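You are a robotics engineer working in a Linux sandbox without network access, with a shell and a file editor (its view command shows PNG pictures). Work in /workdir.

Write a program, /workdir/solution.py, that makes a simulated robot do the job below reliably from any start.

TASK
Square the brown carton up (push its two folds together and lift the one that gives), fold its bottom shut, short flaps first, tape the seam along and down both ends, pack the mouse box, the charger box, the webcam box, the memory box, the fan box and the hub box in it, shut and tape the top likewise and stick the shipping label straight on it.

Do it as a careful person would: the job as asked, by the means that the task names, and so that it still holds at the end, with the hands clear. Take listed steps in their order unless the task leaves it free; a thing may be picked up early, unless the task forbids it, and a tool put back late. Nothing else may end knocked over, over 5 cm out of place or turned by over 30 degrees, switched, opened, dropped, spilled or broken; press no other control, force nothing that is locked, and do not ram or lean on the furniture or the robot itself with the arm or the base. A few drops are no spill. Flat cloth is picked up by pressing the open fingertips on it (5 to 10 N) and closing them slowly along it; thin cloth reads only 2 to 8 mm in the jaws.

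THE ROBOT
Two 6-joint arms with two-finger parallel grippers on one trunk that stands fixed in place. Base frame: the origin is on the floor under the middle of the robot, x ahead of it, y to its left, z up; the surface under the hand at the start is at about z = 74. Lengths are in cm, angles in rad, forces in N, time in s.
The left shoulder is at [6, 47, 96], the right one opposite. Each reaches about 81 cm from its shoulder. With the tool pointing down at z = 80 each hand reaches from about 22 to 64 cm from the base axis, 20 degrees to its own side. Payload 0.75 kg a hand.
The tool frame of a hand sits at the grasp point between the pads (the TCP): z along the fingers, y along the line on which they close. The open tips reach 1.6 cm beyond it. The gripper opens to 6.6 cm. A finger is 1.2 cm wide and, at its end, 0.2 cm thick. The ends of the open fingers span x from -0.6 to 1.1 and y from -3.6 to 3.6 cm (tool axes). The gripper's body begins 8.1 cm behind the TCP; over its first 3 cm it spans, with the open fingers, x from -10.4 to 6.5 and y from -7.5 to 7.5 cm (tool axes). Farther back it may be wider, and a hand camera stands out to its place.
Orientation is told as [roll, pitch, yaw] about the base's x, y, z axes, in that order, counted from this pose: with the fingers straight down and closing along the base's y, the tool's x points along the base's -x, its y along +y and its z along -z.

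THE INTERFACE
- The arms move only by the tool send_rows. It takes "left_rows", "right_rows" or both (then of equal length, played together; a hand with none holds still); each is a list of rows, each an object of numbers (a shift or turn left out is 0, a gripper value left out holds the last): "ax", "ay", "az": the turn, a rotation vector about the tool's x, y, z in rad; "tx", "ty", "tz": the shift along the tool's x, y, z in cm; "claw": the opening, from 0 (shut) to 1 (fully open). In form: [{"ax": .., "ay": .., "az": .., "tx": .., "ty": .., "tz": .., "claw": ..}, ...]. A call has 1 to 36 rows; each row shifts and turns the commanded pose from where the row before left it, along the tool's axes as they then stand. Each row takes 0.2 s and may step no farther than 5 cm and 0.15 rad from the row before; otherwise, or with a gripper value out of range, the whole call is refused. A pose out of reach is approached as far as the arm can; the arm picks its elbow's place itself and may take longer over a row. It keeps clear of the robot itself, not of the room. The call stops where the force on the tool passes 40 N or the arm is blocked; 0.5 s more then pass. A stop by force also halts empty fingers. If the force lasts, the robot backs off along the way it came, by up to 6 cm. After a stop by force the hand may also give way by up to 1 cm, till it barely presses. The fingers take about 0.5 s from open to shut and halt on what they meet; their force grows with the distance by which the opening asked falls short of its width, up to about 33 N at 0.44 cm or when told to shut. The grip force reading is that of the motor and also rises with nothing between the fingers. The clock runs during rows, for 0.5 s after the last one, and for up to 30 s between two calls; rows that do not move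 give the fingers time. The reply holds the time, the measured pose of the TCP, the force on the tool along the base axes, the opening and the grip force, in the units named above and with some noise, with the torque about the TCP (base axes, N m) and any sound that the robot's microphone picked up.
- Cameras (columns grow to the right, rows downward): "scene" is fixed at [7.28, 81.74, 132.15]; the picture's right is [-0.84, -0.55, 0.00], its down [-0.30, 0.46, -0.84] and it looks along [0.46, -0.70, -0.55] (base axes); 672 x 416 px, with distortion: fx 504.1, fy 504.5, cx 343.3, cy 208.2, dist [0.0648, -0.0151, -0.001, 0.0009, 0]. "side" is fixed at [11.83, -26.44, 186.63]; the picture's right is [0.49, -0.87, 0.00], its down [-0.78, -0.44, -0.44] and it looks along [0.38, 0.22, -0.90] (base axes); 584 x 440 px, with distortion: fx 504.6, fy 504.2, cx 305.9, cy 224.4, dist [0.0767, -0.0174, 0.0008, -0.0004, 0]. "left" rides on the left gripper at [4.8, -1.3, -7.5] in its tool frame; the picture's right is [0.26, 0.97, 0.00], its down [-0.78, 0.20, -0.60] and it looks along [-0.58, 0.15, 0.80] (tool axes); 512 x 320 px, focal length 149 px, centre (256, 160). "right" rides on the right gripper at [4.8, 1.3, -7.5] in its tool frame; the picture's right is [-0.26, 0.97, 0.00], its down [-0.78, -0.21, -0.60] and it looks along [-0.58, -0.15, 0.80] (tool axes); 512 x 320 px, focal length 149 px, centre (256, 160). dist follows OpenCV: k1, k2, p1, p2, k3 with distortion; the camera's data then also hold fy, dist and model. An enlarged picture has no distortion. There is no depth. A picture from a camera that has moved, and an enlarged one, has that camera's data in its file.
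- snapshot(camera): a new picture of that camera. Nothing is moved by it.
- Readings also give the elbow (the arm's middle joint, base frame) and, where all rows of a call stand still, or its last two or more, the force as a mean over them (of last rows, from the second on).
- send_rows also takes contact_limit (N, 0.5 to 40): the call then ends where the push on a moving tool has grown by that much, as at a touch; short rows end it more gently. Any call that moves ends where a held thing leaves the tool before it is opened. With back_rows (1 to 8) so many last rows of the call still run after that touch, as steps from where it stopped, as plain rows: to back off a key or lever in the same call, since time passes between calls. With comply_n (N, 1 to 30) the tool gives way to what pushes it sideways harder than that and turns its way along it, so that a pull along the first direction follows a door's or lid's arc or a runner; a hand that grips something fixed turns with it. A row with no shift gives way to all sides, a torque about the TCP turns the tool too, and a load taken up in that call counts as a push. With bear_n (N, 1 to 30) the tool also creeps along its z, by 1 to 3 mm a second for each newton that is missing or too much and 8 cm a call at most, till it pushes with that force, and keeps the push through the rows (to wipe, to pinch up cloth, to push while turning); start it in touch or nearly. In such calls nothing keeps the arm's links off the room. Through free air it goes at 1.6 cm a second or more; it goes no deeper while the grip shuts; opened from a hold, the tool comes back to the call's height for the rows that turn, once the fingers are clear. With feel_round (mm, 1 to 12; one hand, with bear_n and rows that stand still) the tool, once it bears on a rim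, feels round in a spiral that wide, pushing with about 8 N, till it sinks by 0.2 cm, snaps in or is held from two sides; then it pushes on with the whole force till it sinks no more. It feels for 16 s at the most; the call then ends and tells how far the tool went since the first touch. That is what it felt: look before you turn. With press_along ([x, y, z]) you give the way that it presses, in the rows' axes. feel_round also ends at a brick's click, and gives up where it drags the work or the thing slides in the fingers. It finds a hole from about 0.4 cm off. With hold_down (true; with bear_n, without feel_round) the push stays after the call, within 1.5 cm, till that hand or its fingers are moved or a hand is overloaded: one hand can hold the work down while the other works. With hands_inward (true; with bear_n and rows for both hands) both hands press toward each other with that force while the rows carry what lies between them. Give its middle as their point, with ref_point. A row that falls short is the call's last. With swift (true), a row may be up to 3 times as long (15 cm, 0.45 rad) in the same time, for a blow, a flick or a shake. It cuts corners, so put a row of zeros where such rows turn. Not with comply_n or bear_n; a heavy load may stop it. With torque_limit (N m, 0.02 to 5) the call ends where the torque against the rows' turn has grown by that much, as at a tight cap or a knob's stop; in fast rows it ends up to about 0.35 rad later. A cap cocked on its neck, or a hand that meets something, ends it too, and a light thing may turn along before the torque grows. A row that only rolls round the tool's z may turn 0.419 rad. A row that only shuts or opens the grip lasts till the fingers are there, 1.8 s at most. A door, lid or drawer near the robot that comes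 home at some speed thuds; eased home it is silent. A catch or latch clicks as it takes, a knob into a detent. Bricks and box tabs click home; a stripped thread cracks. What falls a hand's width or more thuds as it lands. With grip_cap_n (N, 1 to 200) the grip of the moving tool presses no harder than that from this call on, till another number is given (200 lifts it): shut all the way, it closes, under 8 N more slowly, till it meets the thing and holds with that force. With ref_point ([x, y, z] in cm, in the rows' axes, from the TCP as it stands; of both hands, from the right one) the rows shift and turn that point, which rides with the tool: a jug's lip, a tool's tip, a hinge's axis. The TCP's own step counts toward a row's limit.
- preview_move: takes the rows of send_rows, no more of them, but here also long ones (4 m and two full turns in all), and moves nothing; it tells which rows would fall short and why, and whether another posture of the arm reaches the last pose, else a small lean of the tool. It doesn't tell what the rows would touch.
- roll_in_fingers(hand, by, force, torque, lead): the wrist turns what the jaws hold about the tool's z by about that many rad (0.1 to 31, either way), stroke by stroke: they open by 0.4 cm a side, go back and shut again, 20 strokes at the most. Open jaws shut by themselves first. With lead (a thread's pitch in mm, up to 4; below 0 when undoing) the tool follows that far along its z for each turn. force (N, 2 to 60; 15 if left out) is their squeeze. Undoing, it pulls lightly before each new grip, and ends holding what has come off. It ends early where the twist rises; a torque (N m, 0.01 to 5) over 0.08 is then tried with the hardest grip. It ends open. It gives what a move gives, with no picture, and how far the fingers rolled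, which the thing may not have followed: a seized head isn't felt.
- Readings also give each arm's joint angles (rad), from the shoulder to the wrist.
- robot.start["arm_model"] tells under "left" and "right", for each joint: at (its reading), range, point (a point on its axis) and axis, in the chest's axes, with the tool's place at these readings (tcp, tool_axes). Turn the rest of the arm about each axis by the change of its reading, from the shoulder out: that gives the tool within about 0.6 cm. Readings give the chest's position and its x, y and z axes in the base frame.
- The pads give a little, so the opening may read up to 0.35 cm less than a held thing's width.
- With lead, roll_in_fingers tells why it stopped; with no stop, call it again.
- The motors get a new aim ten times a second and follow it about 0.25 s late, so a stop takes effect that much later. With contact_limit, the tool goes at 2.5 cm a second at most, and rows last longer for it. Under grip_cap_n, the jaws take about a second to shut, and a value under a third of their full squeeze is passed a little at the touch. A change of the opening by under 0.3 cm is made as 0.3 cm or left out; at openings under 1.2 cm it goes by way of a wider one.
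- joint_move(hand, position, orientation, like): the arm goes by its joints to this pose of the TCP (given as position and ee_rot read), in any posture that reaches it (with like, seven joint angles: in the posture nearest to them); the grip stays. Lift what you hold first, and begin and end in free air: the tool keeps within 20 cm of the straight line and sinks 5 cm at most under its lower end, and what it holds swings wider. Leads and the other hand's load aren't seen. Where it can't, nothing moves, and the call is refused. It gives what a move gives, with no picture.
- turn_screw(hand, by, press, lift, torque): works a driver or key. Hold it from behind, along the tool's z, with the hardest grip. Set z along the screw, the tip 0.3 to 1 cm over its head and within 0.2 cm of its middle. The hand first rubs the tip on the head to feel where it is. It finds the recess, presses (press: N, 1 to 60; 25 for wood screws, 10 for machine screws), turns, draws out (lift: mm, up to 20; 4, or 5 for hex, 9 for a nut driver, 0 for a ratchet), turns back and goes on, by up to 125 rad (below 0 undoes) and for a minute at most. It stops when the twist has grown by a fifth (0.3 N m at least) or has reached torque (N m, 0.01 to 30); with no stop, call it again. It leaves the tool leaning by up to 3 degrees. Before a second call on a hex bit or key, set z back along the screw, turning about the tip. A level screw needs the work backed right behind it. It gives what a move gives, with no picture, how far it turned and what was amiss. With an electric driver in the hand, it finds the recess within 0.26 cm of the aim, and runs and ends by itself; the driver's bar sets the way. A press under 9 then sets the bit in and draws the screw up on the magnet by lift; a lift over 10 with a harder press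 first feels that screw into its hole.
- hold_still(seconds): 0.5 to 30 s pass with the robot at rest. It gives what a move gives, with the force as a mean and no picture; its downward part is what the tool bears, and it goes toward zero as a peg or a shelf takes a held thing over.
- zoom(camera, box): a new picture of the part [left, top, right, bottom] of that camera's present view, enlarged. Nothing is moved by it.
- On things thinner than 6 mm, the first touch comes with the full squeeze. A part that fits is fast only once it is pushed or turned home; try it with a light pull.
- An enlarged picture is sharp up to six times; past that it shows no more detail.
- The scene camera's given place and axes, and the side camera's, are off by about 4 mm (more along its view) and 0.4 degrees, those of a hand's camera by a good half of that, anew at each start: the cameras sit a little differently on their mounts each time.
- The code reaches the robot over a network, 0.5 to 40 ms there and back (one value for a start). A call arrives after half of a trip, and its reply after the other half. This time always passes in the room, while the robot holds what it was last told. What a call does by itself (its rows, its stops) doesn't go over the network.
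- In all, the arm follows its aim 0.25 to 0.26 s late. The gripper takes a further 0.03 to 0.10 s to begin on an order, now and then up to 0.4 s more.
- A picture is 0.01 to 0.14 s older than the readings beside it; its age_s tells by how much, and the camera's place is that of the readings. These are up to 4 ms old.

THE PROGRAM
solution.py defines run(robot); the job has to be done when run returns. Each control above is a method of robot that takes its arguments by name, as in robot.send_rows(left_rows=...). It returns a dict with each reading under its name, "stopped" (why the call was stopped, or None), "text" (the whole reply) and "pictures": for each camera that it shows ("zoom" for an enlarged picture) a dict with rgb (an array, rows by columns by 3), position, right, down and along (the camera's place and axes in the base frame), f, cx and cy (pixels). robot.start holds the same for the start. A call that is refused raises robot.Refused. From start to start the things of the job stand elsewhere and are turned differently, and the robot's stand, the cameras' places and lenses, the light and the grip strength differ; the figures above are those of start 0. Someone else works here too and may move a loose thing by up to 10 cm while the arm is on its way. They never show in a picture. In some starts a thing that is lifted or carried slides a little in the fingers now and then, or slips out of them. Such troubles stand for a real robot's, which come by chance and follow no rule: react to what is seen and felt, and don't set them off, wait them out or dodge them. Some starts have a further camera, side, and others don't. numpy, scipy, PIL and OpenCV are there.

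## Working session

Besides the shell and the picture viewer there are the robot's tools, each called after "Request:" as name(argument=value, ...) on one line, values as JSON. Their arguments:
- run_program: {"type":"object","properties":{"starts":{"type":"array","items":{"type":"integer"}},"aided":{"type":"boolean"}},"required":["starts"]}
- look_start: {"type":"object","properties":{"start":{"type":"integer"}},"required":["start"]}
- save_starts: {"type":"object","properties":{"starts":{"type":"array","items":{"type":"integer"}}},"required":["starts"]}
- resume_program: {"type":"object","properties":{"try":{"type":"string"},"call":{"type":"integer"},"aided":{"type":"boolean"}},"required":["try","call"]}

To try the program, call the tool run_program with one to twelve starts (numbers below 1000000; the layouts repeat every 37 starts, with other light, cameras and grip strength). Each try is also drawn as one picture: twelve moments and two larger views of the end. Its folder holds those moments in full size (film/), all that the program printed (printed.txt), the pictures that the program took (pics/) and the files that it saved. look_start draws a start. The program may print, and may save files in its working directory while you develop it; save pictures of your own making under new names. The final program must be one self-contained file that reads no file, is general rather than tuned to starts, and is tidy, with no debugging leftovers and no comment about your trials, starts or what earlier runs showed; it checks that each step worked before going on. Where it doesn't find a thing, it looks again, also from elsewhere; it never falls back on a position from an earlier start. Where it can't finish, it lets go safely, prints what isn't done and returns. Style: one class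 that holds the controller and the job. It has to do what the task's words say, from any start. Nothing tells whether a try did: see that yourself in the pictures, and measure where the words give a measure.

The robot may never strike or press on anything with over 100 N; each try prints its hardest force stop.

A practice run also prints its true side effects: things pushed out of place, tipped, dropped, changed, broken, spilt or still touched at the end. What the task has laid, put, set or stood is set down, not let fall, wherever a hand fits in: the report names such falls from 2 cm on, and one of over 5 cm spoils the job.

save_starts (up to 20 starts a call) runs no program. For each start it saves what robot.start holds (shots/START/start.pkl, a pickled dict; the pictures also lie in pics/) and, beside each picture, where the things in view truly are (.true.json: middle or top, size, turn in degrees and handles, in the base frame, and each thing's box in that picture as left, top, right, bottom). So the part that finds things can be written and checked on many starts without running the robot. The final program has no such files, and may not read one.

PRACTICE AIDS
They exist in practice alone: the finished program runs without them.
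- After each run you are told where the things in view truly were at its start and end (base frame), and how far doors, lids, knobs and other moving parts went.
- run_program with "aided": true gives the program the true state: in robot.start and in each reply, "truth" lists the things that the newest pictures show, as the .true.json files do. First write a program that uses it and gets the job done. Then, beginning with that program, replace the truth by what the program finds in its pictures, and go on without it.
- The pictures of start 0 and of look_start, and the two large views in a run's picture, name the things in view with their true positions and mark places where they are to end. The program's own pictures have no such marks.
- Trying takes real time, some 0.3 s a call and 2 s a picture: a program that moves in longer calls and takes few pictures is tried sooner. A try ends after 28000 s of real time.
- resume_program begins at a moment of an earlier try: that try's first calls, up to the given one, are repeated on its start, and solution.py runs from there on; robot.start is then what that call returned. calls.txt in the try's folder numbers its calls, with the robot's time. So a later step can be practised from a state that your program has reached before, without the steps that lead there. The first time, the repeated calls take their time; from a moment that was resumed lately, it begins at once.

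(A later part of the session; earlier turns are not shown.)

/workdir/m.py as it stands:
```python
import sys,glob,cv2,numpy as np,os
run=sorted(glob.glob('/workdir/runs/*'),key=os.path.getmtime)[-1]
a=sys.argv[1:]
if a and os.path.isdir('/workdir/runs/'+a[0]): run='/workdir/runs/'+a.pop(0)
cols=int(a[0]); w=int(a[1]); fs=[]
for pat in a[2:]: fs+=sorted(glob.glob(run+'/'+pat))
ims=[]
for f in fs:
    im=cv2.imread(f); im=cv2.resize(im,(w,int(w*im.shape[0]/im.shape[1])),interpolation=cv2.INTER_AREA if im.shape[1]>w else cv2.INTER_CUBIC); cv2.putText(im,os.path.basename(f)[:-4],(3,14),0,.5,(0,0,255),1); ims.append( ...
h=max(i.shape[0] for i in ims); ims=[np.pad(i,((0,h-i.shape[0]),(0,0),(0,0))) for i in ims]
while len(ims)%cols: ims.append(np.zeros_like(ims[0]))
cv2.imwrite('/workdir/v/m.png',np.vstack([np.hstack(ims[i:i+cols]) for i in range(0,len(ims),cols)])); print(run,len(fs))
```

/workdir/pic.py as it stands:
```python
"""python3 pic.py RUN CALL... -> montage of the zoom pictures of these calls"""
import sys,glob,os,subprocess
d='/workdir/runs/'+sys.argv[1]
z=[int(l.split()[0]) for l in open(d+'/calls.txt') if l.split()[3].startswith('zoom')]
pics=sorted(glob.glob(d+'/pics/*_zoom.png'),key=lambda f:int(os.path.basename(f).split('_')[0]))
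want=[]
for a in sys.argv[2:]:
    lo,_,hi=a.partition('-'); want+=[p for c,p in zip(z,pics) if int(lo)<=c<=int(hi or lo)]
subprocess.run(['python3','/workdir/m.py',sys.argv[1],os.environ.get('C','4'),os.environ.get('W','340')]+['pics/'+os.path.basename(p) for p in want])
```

View /workdir/runs/144_start500/film.png

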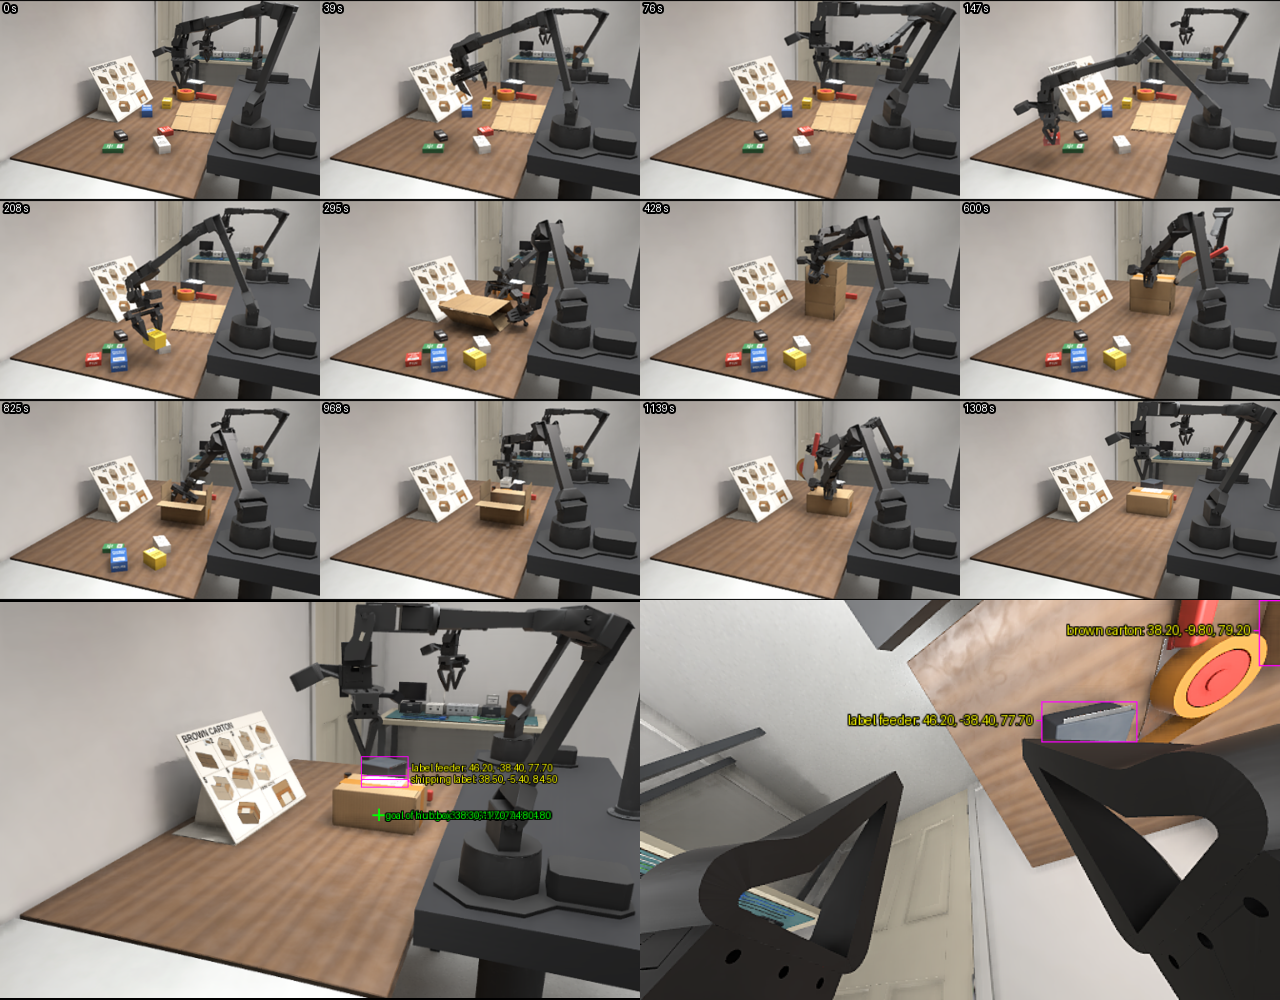

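```bash
cd /workdir && grep -v "send_rows$\|zoom$" runs/144_start501/calls.txt | tail -9 | tr '\n' ';'; echo; for s in 500 501; do awk '{printf "%s", (substr($4,1,1)=="s"?".":substr($4,1,1))} NR%100==0{printf "\n"}' runs/144_start$s/calls.txt; echo; echo; done; grep -n "def fold_short_flaps" -A45 p/g_job.py | cut -d- -f2-
```

```text
59 101.8 s joint_move;180 263.4 s hold_still;188 274.4 s joint_move;197 299.6 s hold_still;204 311.0 s joint_move;234 376.2 s hold_still;256 426.1 s hold_still;418 681.4 s hold_still;691 962.4 s hold_still;
jj..zzzzzzhz.hz.hz.hz.hz.hz.j.hz.j.hz.hz.hz.hz.hz.hz.j.hz.j..zzz..zzz............zzz.zzz..zzz.......
........zzz.zzz.zzz.............zzz..zzzz....zzzz..zzzz.....h..zzzz.j.zzz.....h..zzzj..zzz..........
zzz.zzz................j.jzz.zzz.........h.zzz....zzz...........h.zzz.....zzz..zzzz....zzzz....zzzz.
zzz.zzz...zzz..zzzzz......zzz...zzz....zz............zzz...zzz....zzz....zzzzz..z.z..z..zz..zzzz....
..............zzzz..zzzz.....h.zzzz..zzz....zzz....zzz.zzz.................zzz..zzz.zzz....zzz.zzz..
..............zzz..zzz.zzz....zzz.zzz..................zzz..zzz..zzz....zzz.zzz...............zzz...
zzz..zzz.zzz....zzz.zzz..................zzz..zzz....zzz....zzz.zzz.................zzz...zzzz.....h
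.zzzz...zzz...zzz..zzzz......zzzz....zzzz.zzz..zzz......zzz..zzzzz......zzz...zzz....zz.............
zzz...zzz....zzz....zzzzz..z.z.z.zz.zzz........zzzz............zzz.....zz.z.zz

jj..zzzzzzhz.hz.hz.hz.hz.hz.j.hz.j.hz.hz.hz.hz.hz.hz.j.hz.j..zzz.zzz............zzz.zzz.zzz.........
...zzz.zzz.zzz.............zzz.zzz.zzz............zzz..zzzz....zzzz..zzzz......h..zzzz.j.zzz....h..z
zz.j..zzz........zzz.zzz.........h.zzz....zzz..........h.zzz.....zzz..zzzz...zzzz....zzzz.zzz...zzz.
..zzz..zzzzz.......zzz...zzz....zz............zzz...zzz....zzz....zzzzz..z.z..z..zz..zzzz...........
...zzzz..zzzz....h.zzzz..zzz..zzz....zzz.zzz..................zzz..zzz..zzz....zzz.zzz..............
...zzz..zzz..zzz....zzz.zzz...................zzz..zzz.zzz....zzz.zzz..................zzz....zzz..z
zz..zzz....zzz.zzz..................zzz..zzz.zzz....zzz.zzz................zzz...zzzz.....h.zzzz...z
zz....zzz..zzzz.....zzzz....zzzz.zzz..zzz...zzz..zzzzz.......zzz...zzz....zz...........zzz...zzz....
zzz....zzzzz..z.z.z.zz.zzz........zzzz..........zzz.....zz.z.zz
```

```bash
cd /workdir && sed -n 198,232p runs/144_start500/calls.txt | awk '{printf "%s:%s:%s ", $1,$2,substr($4,1,1)}'; echo; C=4 W=300 python3 pic.py 144_start500 201-232; grep -n "def stand_up" -A42 p/g_job.py | cut -d- -f2-; grep -n "def let_go_of_flap" -A12 p/g_job.py | cut -d- -f2-
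```

```text
198:344.0:s 199:346.4:s 200:347.7:s 201:347.8:z 202:347.8:z 203:347.9:z 204:351.2:s 205:351.2:z 206:351.3:z 207:351.4:z 208:353.2:s 209:354.1:s 210:355.2:s 211:356.8:s 212:359.9:s 213:361.1:s 214:362.0:s 215:364.2:s 216:366.6:s 217:368.2:s 218:370.3:s 219:371.1:s 220:373.0:s 221:374.6:s 222:376.8:s 223:380.4:s 224:381.1:j 225:384.9:s 226:385.7:j 227:385.7:z 228:385.8:z 229:394.6:s 230:394.7:z 231:394.7:z 232:394.8:z 
/workdir/runs/144_start500 11
423:    def stand_up(self):
        self.park(LEFT)
        self.pinch(RIGHT)
        place, axes = self.things['carton'].pose
        standing = self.stand_place + (TABLE + REST_HEIGHT['tube'] + .1) * UP, turn(-UP * SQUARE)
        halfway = at_height((place + standing[0]) / 2, 92), axes @ turn(-.5 * AHEAD)
        self.carry_tube(RIGHT, [(place + 4 * UP, axes), halfway, shifted(standing, 4 * UP), standing])
        self.let_go_of_flap(RIGHT)
        self.things['carton'].pose = shifted(standing, -.1 * UP)
        self.find('carton', [RIGHT], [0])

    def fold_short_flap(self, hand):
        """Bends a short flap of the tube in, so far that it stays shut, while the other hand holds the tube."""
        side, index = SIDE[hand], 2 if hand == LEFT else 1
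        out = -side * AHEAD
        start = shifted(at_short_corner(side, 0, 6.8, 6.55), 1.5 * out)
        for push in 161, 165, 168:
            sweep = [at_short_corner(side, *step) for step in ((50, 6.3), (70, 5.5), (90,), (115,), (135,), (push,))]
            frame = self.things['carton'].pose
            self.approach(hand, [shifted(start, 6 * UP + 1.5 * out), start] + sweep, frame, 0)
            self.move({hand: [start]}, 12, frame)
            self.settle(hand)
            self.move({hand: [at_short_corner(side, angle, 6.8, 6.55) for angle in (0, 25)]}, 3, frame)
            self.move({hand: sweep}, 8, frame)
            self.wait(16)
            self.move({hand: [at_short_corner(side, *step) for step in ((120,), (90,), (40,), (15, 12))]}, 10, frame)
            self.things['carton'].angles[index] = np.radians(87)
            if self.find('carton', [hand], [0, index]).angles[index] > np.radians(82):
                return
        raise RuntimeError('a short flap does not stay down')

    def fold_bottom_short_flaps(self):
        self.pinch(RIGHT)
        self.fold_short_flap(LEFT)
        self.let_go_of_flap(RIGHT)
        self.park(RIGHT)
        self.pinch(LEFT)
        self.fold_short_flap(RIGHT)
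        self.park(RIGHT)
        place = self.things['carton'].pose[0]
        poses = [(place + 1.5 * UP, turn(UP * np.radians(yaw))) for yaw in (-90, -60, -30, 0)]
        end = at_height(self.tape_place, TABLE + REST_HEIGHT['tube']), poses[-1][1]
        self.carry_tube(LEFT, poses + [shifted(end, 1.5 * UP), end])
415:    def let_go_of_flap(self, hand):
        self.release(hand, 4.6)
        self.move({hand: [compose(self.aim(hand), (-6 * UP, np.eye(3)))]}, 10)

    def carry_tube(self, hand, poses):
        self.move({hand: [compose(pose, pinching(SIDE[hand])) for pose in poses[:-1]]}, 8)
        self.move({hand: [compose(poses[-1], pinching(SIDE[hand]))]}, 4)

    def stand_up(self):
        self.park(LEFT)
        self.pinch(RIGHT)
        place, axes = self.things['carton'].pose
        standing = self.stand_place + (TABLE + REST_HEIGHT['tube'] + .1) * UP, turn(-UP * SQUARE)
```

View /workdir/v/m.png

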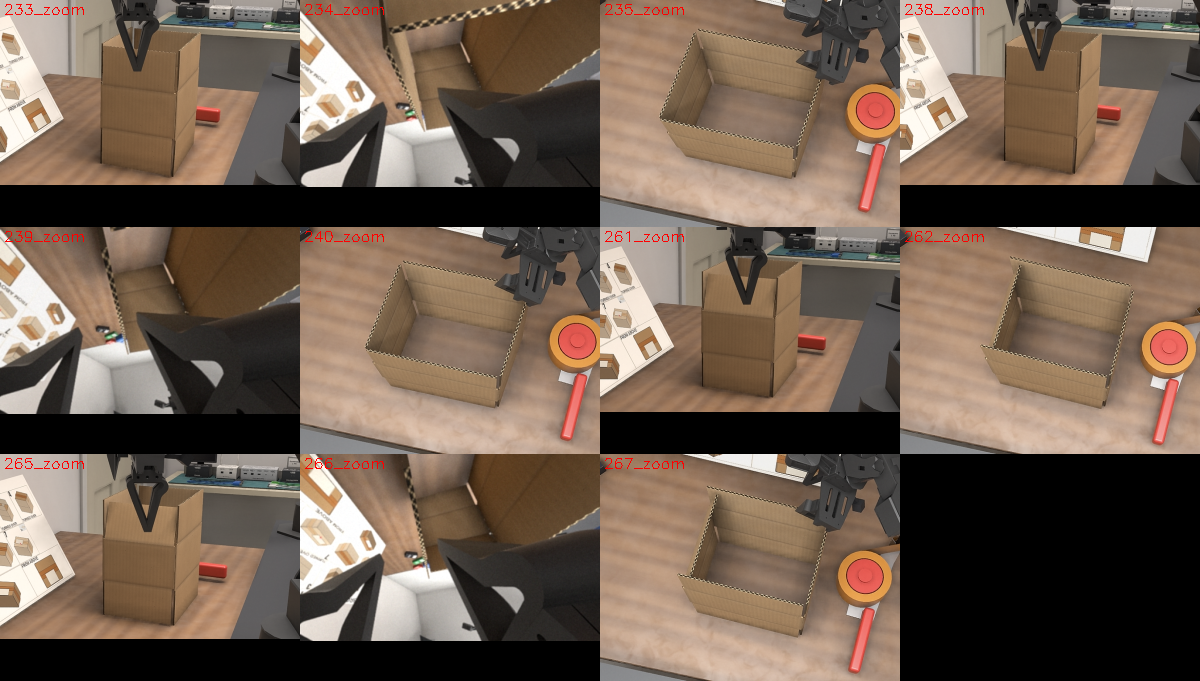

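```bash
cd /workdir && ./build final && cp solution.py x/final_147.py && head -30 solution.py && grep -n "def set_down_aslant" -A68 solution.py | cut -d- -f2- && grep -nE "#" solution.py | grep -v "# -----" | head -20
```

```text
"""Sets up a carton, packs six boxes in it, tapes it shut and labels it.

Lengths are in cm. A pose is a pair of a place and a matrix whose columns are its axes.
"""
import contextlib
import copy
import functools
import itertools
import re
from types import SimpleNamespace

import cv2
import numpy as np
from scipy.spatial.transform import Rotation

HANDS = LEFT, RIGHT = 'left', 'right'
SIDE = {LEFT: 1, RIGHT: -1}
AHEAD, ACROSS, UP = np.eye(3)
DOWNWARD = np.diag([-1., 1., -1.])
TABLE, TABLE_EDGE = 74., 21.
TIP = 1.6
FULL_OPENING = 6.6
NOTHING = np.zeros((0, 5, 3))


# ---------------------------------------------------------------- geometry

def vec(*values):
    return np.array(values, float)

1530:    def set_down_aslant(self, hand, up):
        """Lets go of a box that is held by its edge when it leans so far that it settles on its face."""
        name = self.arm[hand].held
        size, opening, others = BOXES[name], self.width(hand) + 1, self.solids(name)
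        balance = np.arctan2(size @ np.abs(up), size[2])
        foot, tilt = -size * (up + UP) / 2, turn(min(.75, balance - .25) * np.cross(up, UP))
        for place in self.free_places(name) if hand == LEFT else self.handover_places(name):
            pose = self.holding(hand, compose(place, (foot - tilt @ foot + .1 * UP, tilt)))
            clear = shifted(pose, -3.5 * pose[1][:, 2])
            if all(self.room_for(hand, at, opening, others) > .3 for at in (pose, clear)):
                self.approach(hand, [shifted(pose, 8 * UP), pose, clear, shifted(clear, 6 * UP)])
                self.lower_box(hand, pose)
                self.release(hand, opening)
                self.things[name].pose = place
                return self.move({hand: [clear, shifted(clear, 6 * UP)]}, 5)
        raise RuntimeError(f'there is no room to lay the {name} box down')

    def tip_over(self, name):
        """Takes a box that stands on edge by its top and lays it down. Gives the hand, if one has room for that."""
        (place, axes), size, others = self.things[name].pose, BOXES[name], self.solids(name)
        up, along, opening = axes[2].round(), np.cross(UP, axes[:, 2]), min(FULL_OPENING, size[2] + 2.4)
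        upright = place, turn(np.cross(axes @ up, UP)) @ axes
        for hand, lean, flip in itertools.product(HANDS, (0, .3, -.3), (1, -1)):
            grasp = fingertips(place + (size @ np.abs(up) / 2 - 1.8) * UP, mix(-UP, along, lean), flip * along)
            if self.room_for(hand, grasp, opening, others) > .3:
                self.approach(hand, [shifted(grasp, 8 * UP), grasp], opening=opening)
                self.move({hand: [shifted(grasp, 3.5 * UP)]}, 10)
                self.settle(hand)
                self.grip(hand, 0 if self.lower(hand, grasp) else opening)
                if abs(self.width(hand) - size[2]) < .55:
                    self.things[name].pose = self.taken_from = upright
                    self.hold(hand, name, 1.)
                else:
                    self.release(hand, opening)
                self.move({hand: [shifted(grasp, 7 * UP)]}, 12)
                if self.arm[hand].held:
                    self.set_down_aslant(hand, up)
                return hand

    def push_over(self, name):
        """Pushes a box over to the side with more room, or the gun onto its plate. Gives the hand, if one can."""
        (place, axes), others = self.things[name].pose, self.solids(name)
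        solids, way = solids_of(self.things[name]), -unit(at_height(axes[:, 2], 0))
        ways = sorted((way, -way), key=lambda way: -gap_between(at_height(place + 5 * way, TABLE + 1)[None], others))
        if name == 'gun':
            place, solids, ways = place + axes @ ROLL, placed(TAPE_ROLL, (place, axes)), [way]
        ends = corners(solids).reshape(-1, 3)
        height, behind = np.ptp(ends[:, 2]), np.ptp(ends @ way) / 2 + 1.5
        beyond = max(2.5, height / 2)
        for way, lean, hand, flip in itertools.product(ways, (0, .3, .6), HANDS, (1, -1)):
            fingers = mix(-UP, unit(at_height(place - SHOULDER[hand], 0)), lean), flip * np.cross(way, UP)
            run = [fingertips(at_height(place + along * way, TABLE + rise), *fingers) for along, rise in
                   ((-behind, height + 4), (-behind, .72 * height), (beyond, height), (beyond, height + 5))]
            if all(self.room_for(hand, pose, 0, others) > .3 for pose in run[1:3]):
                self.approach(hand, run, opening=0)
                self.settle(hand)
                self.move({hand: run[1:]}, 4)
                return hand

    def lay_flat(self, name):
        on_edge = name in BOXES and np.abs(self.things[name].pose[1][2, :2]).max() > .98
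        if hand := on_edge and self.tip_over(name) or self.push_over(name):
            self.find_fallen(name, hand)
        if upset(self.things[name]):
            raise RuntimeError(f'the {name} cannot be laid flat')

    def move_box(self, names):
        """Moves the one of these boxes that is easiest to take; if they are hemmed in, the box nearest to them."""
        points = np.vstack([lattice(solids_of(self.things[name]), 2) for name in names])
165:# Joints are counted as on the right arm. An arm's error holds the offsets of its six joints, the
166:# shift and the turn of its base, and the shift and the turn of its camera.
251:# A thing has a kind, a pose and, if it is the carton, the angles of its shear and of its upper
252:# flaps (far, near, left, right: 0 is upright, a quarter turn is shut).
410:# Ranges of hue, saturation and brightness, in a picture that is balanced so that the table looks like WOOD.
705:# These poses are in the axes of the thing that is worked on. A side is 1 for the left hand and -1
706:# for the right one. The angles of walls, flaps and the tape gun are in degrees here.
816:# The way of the label's near end: off the feeder, and down on the carton round the place of its far edge.
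850:# How each box is packed, in this order: where the middle of its bottom comes to lie, the way of its
851:# long side, the way that it leans in the hand and by how many degrees, and where it is held (height
852:# and shift). The low boxes lie at the ends, under the short flaps.
```

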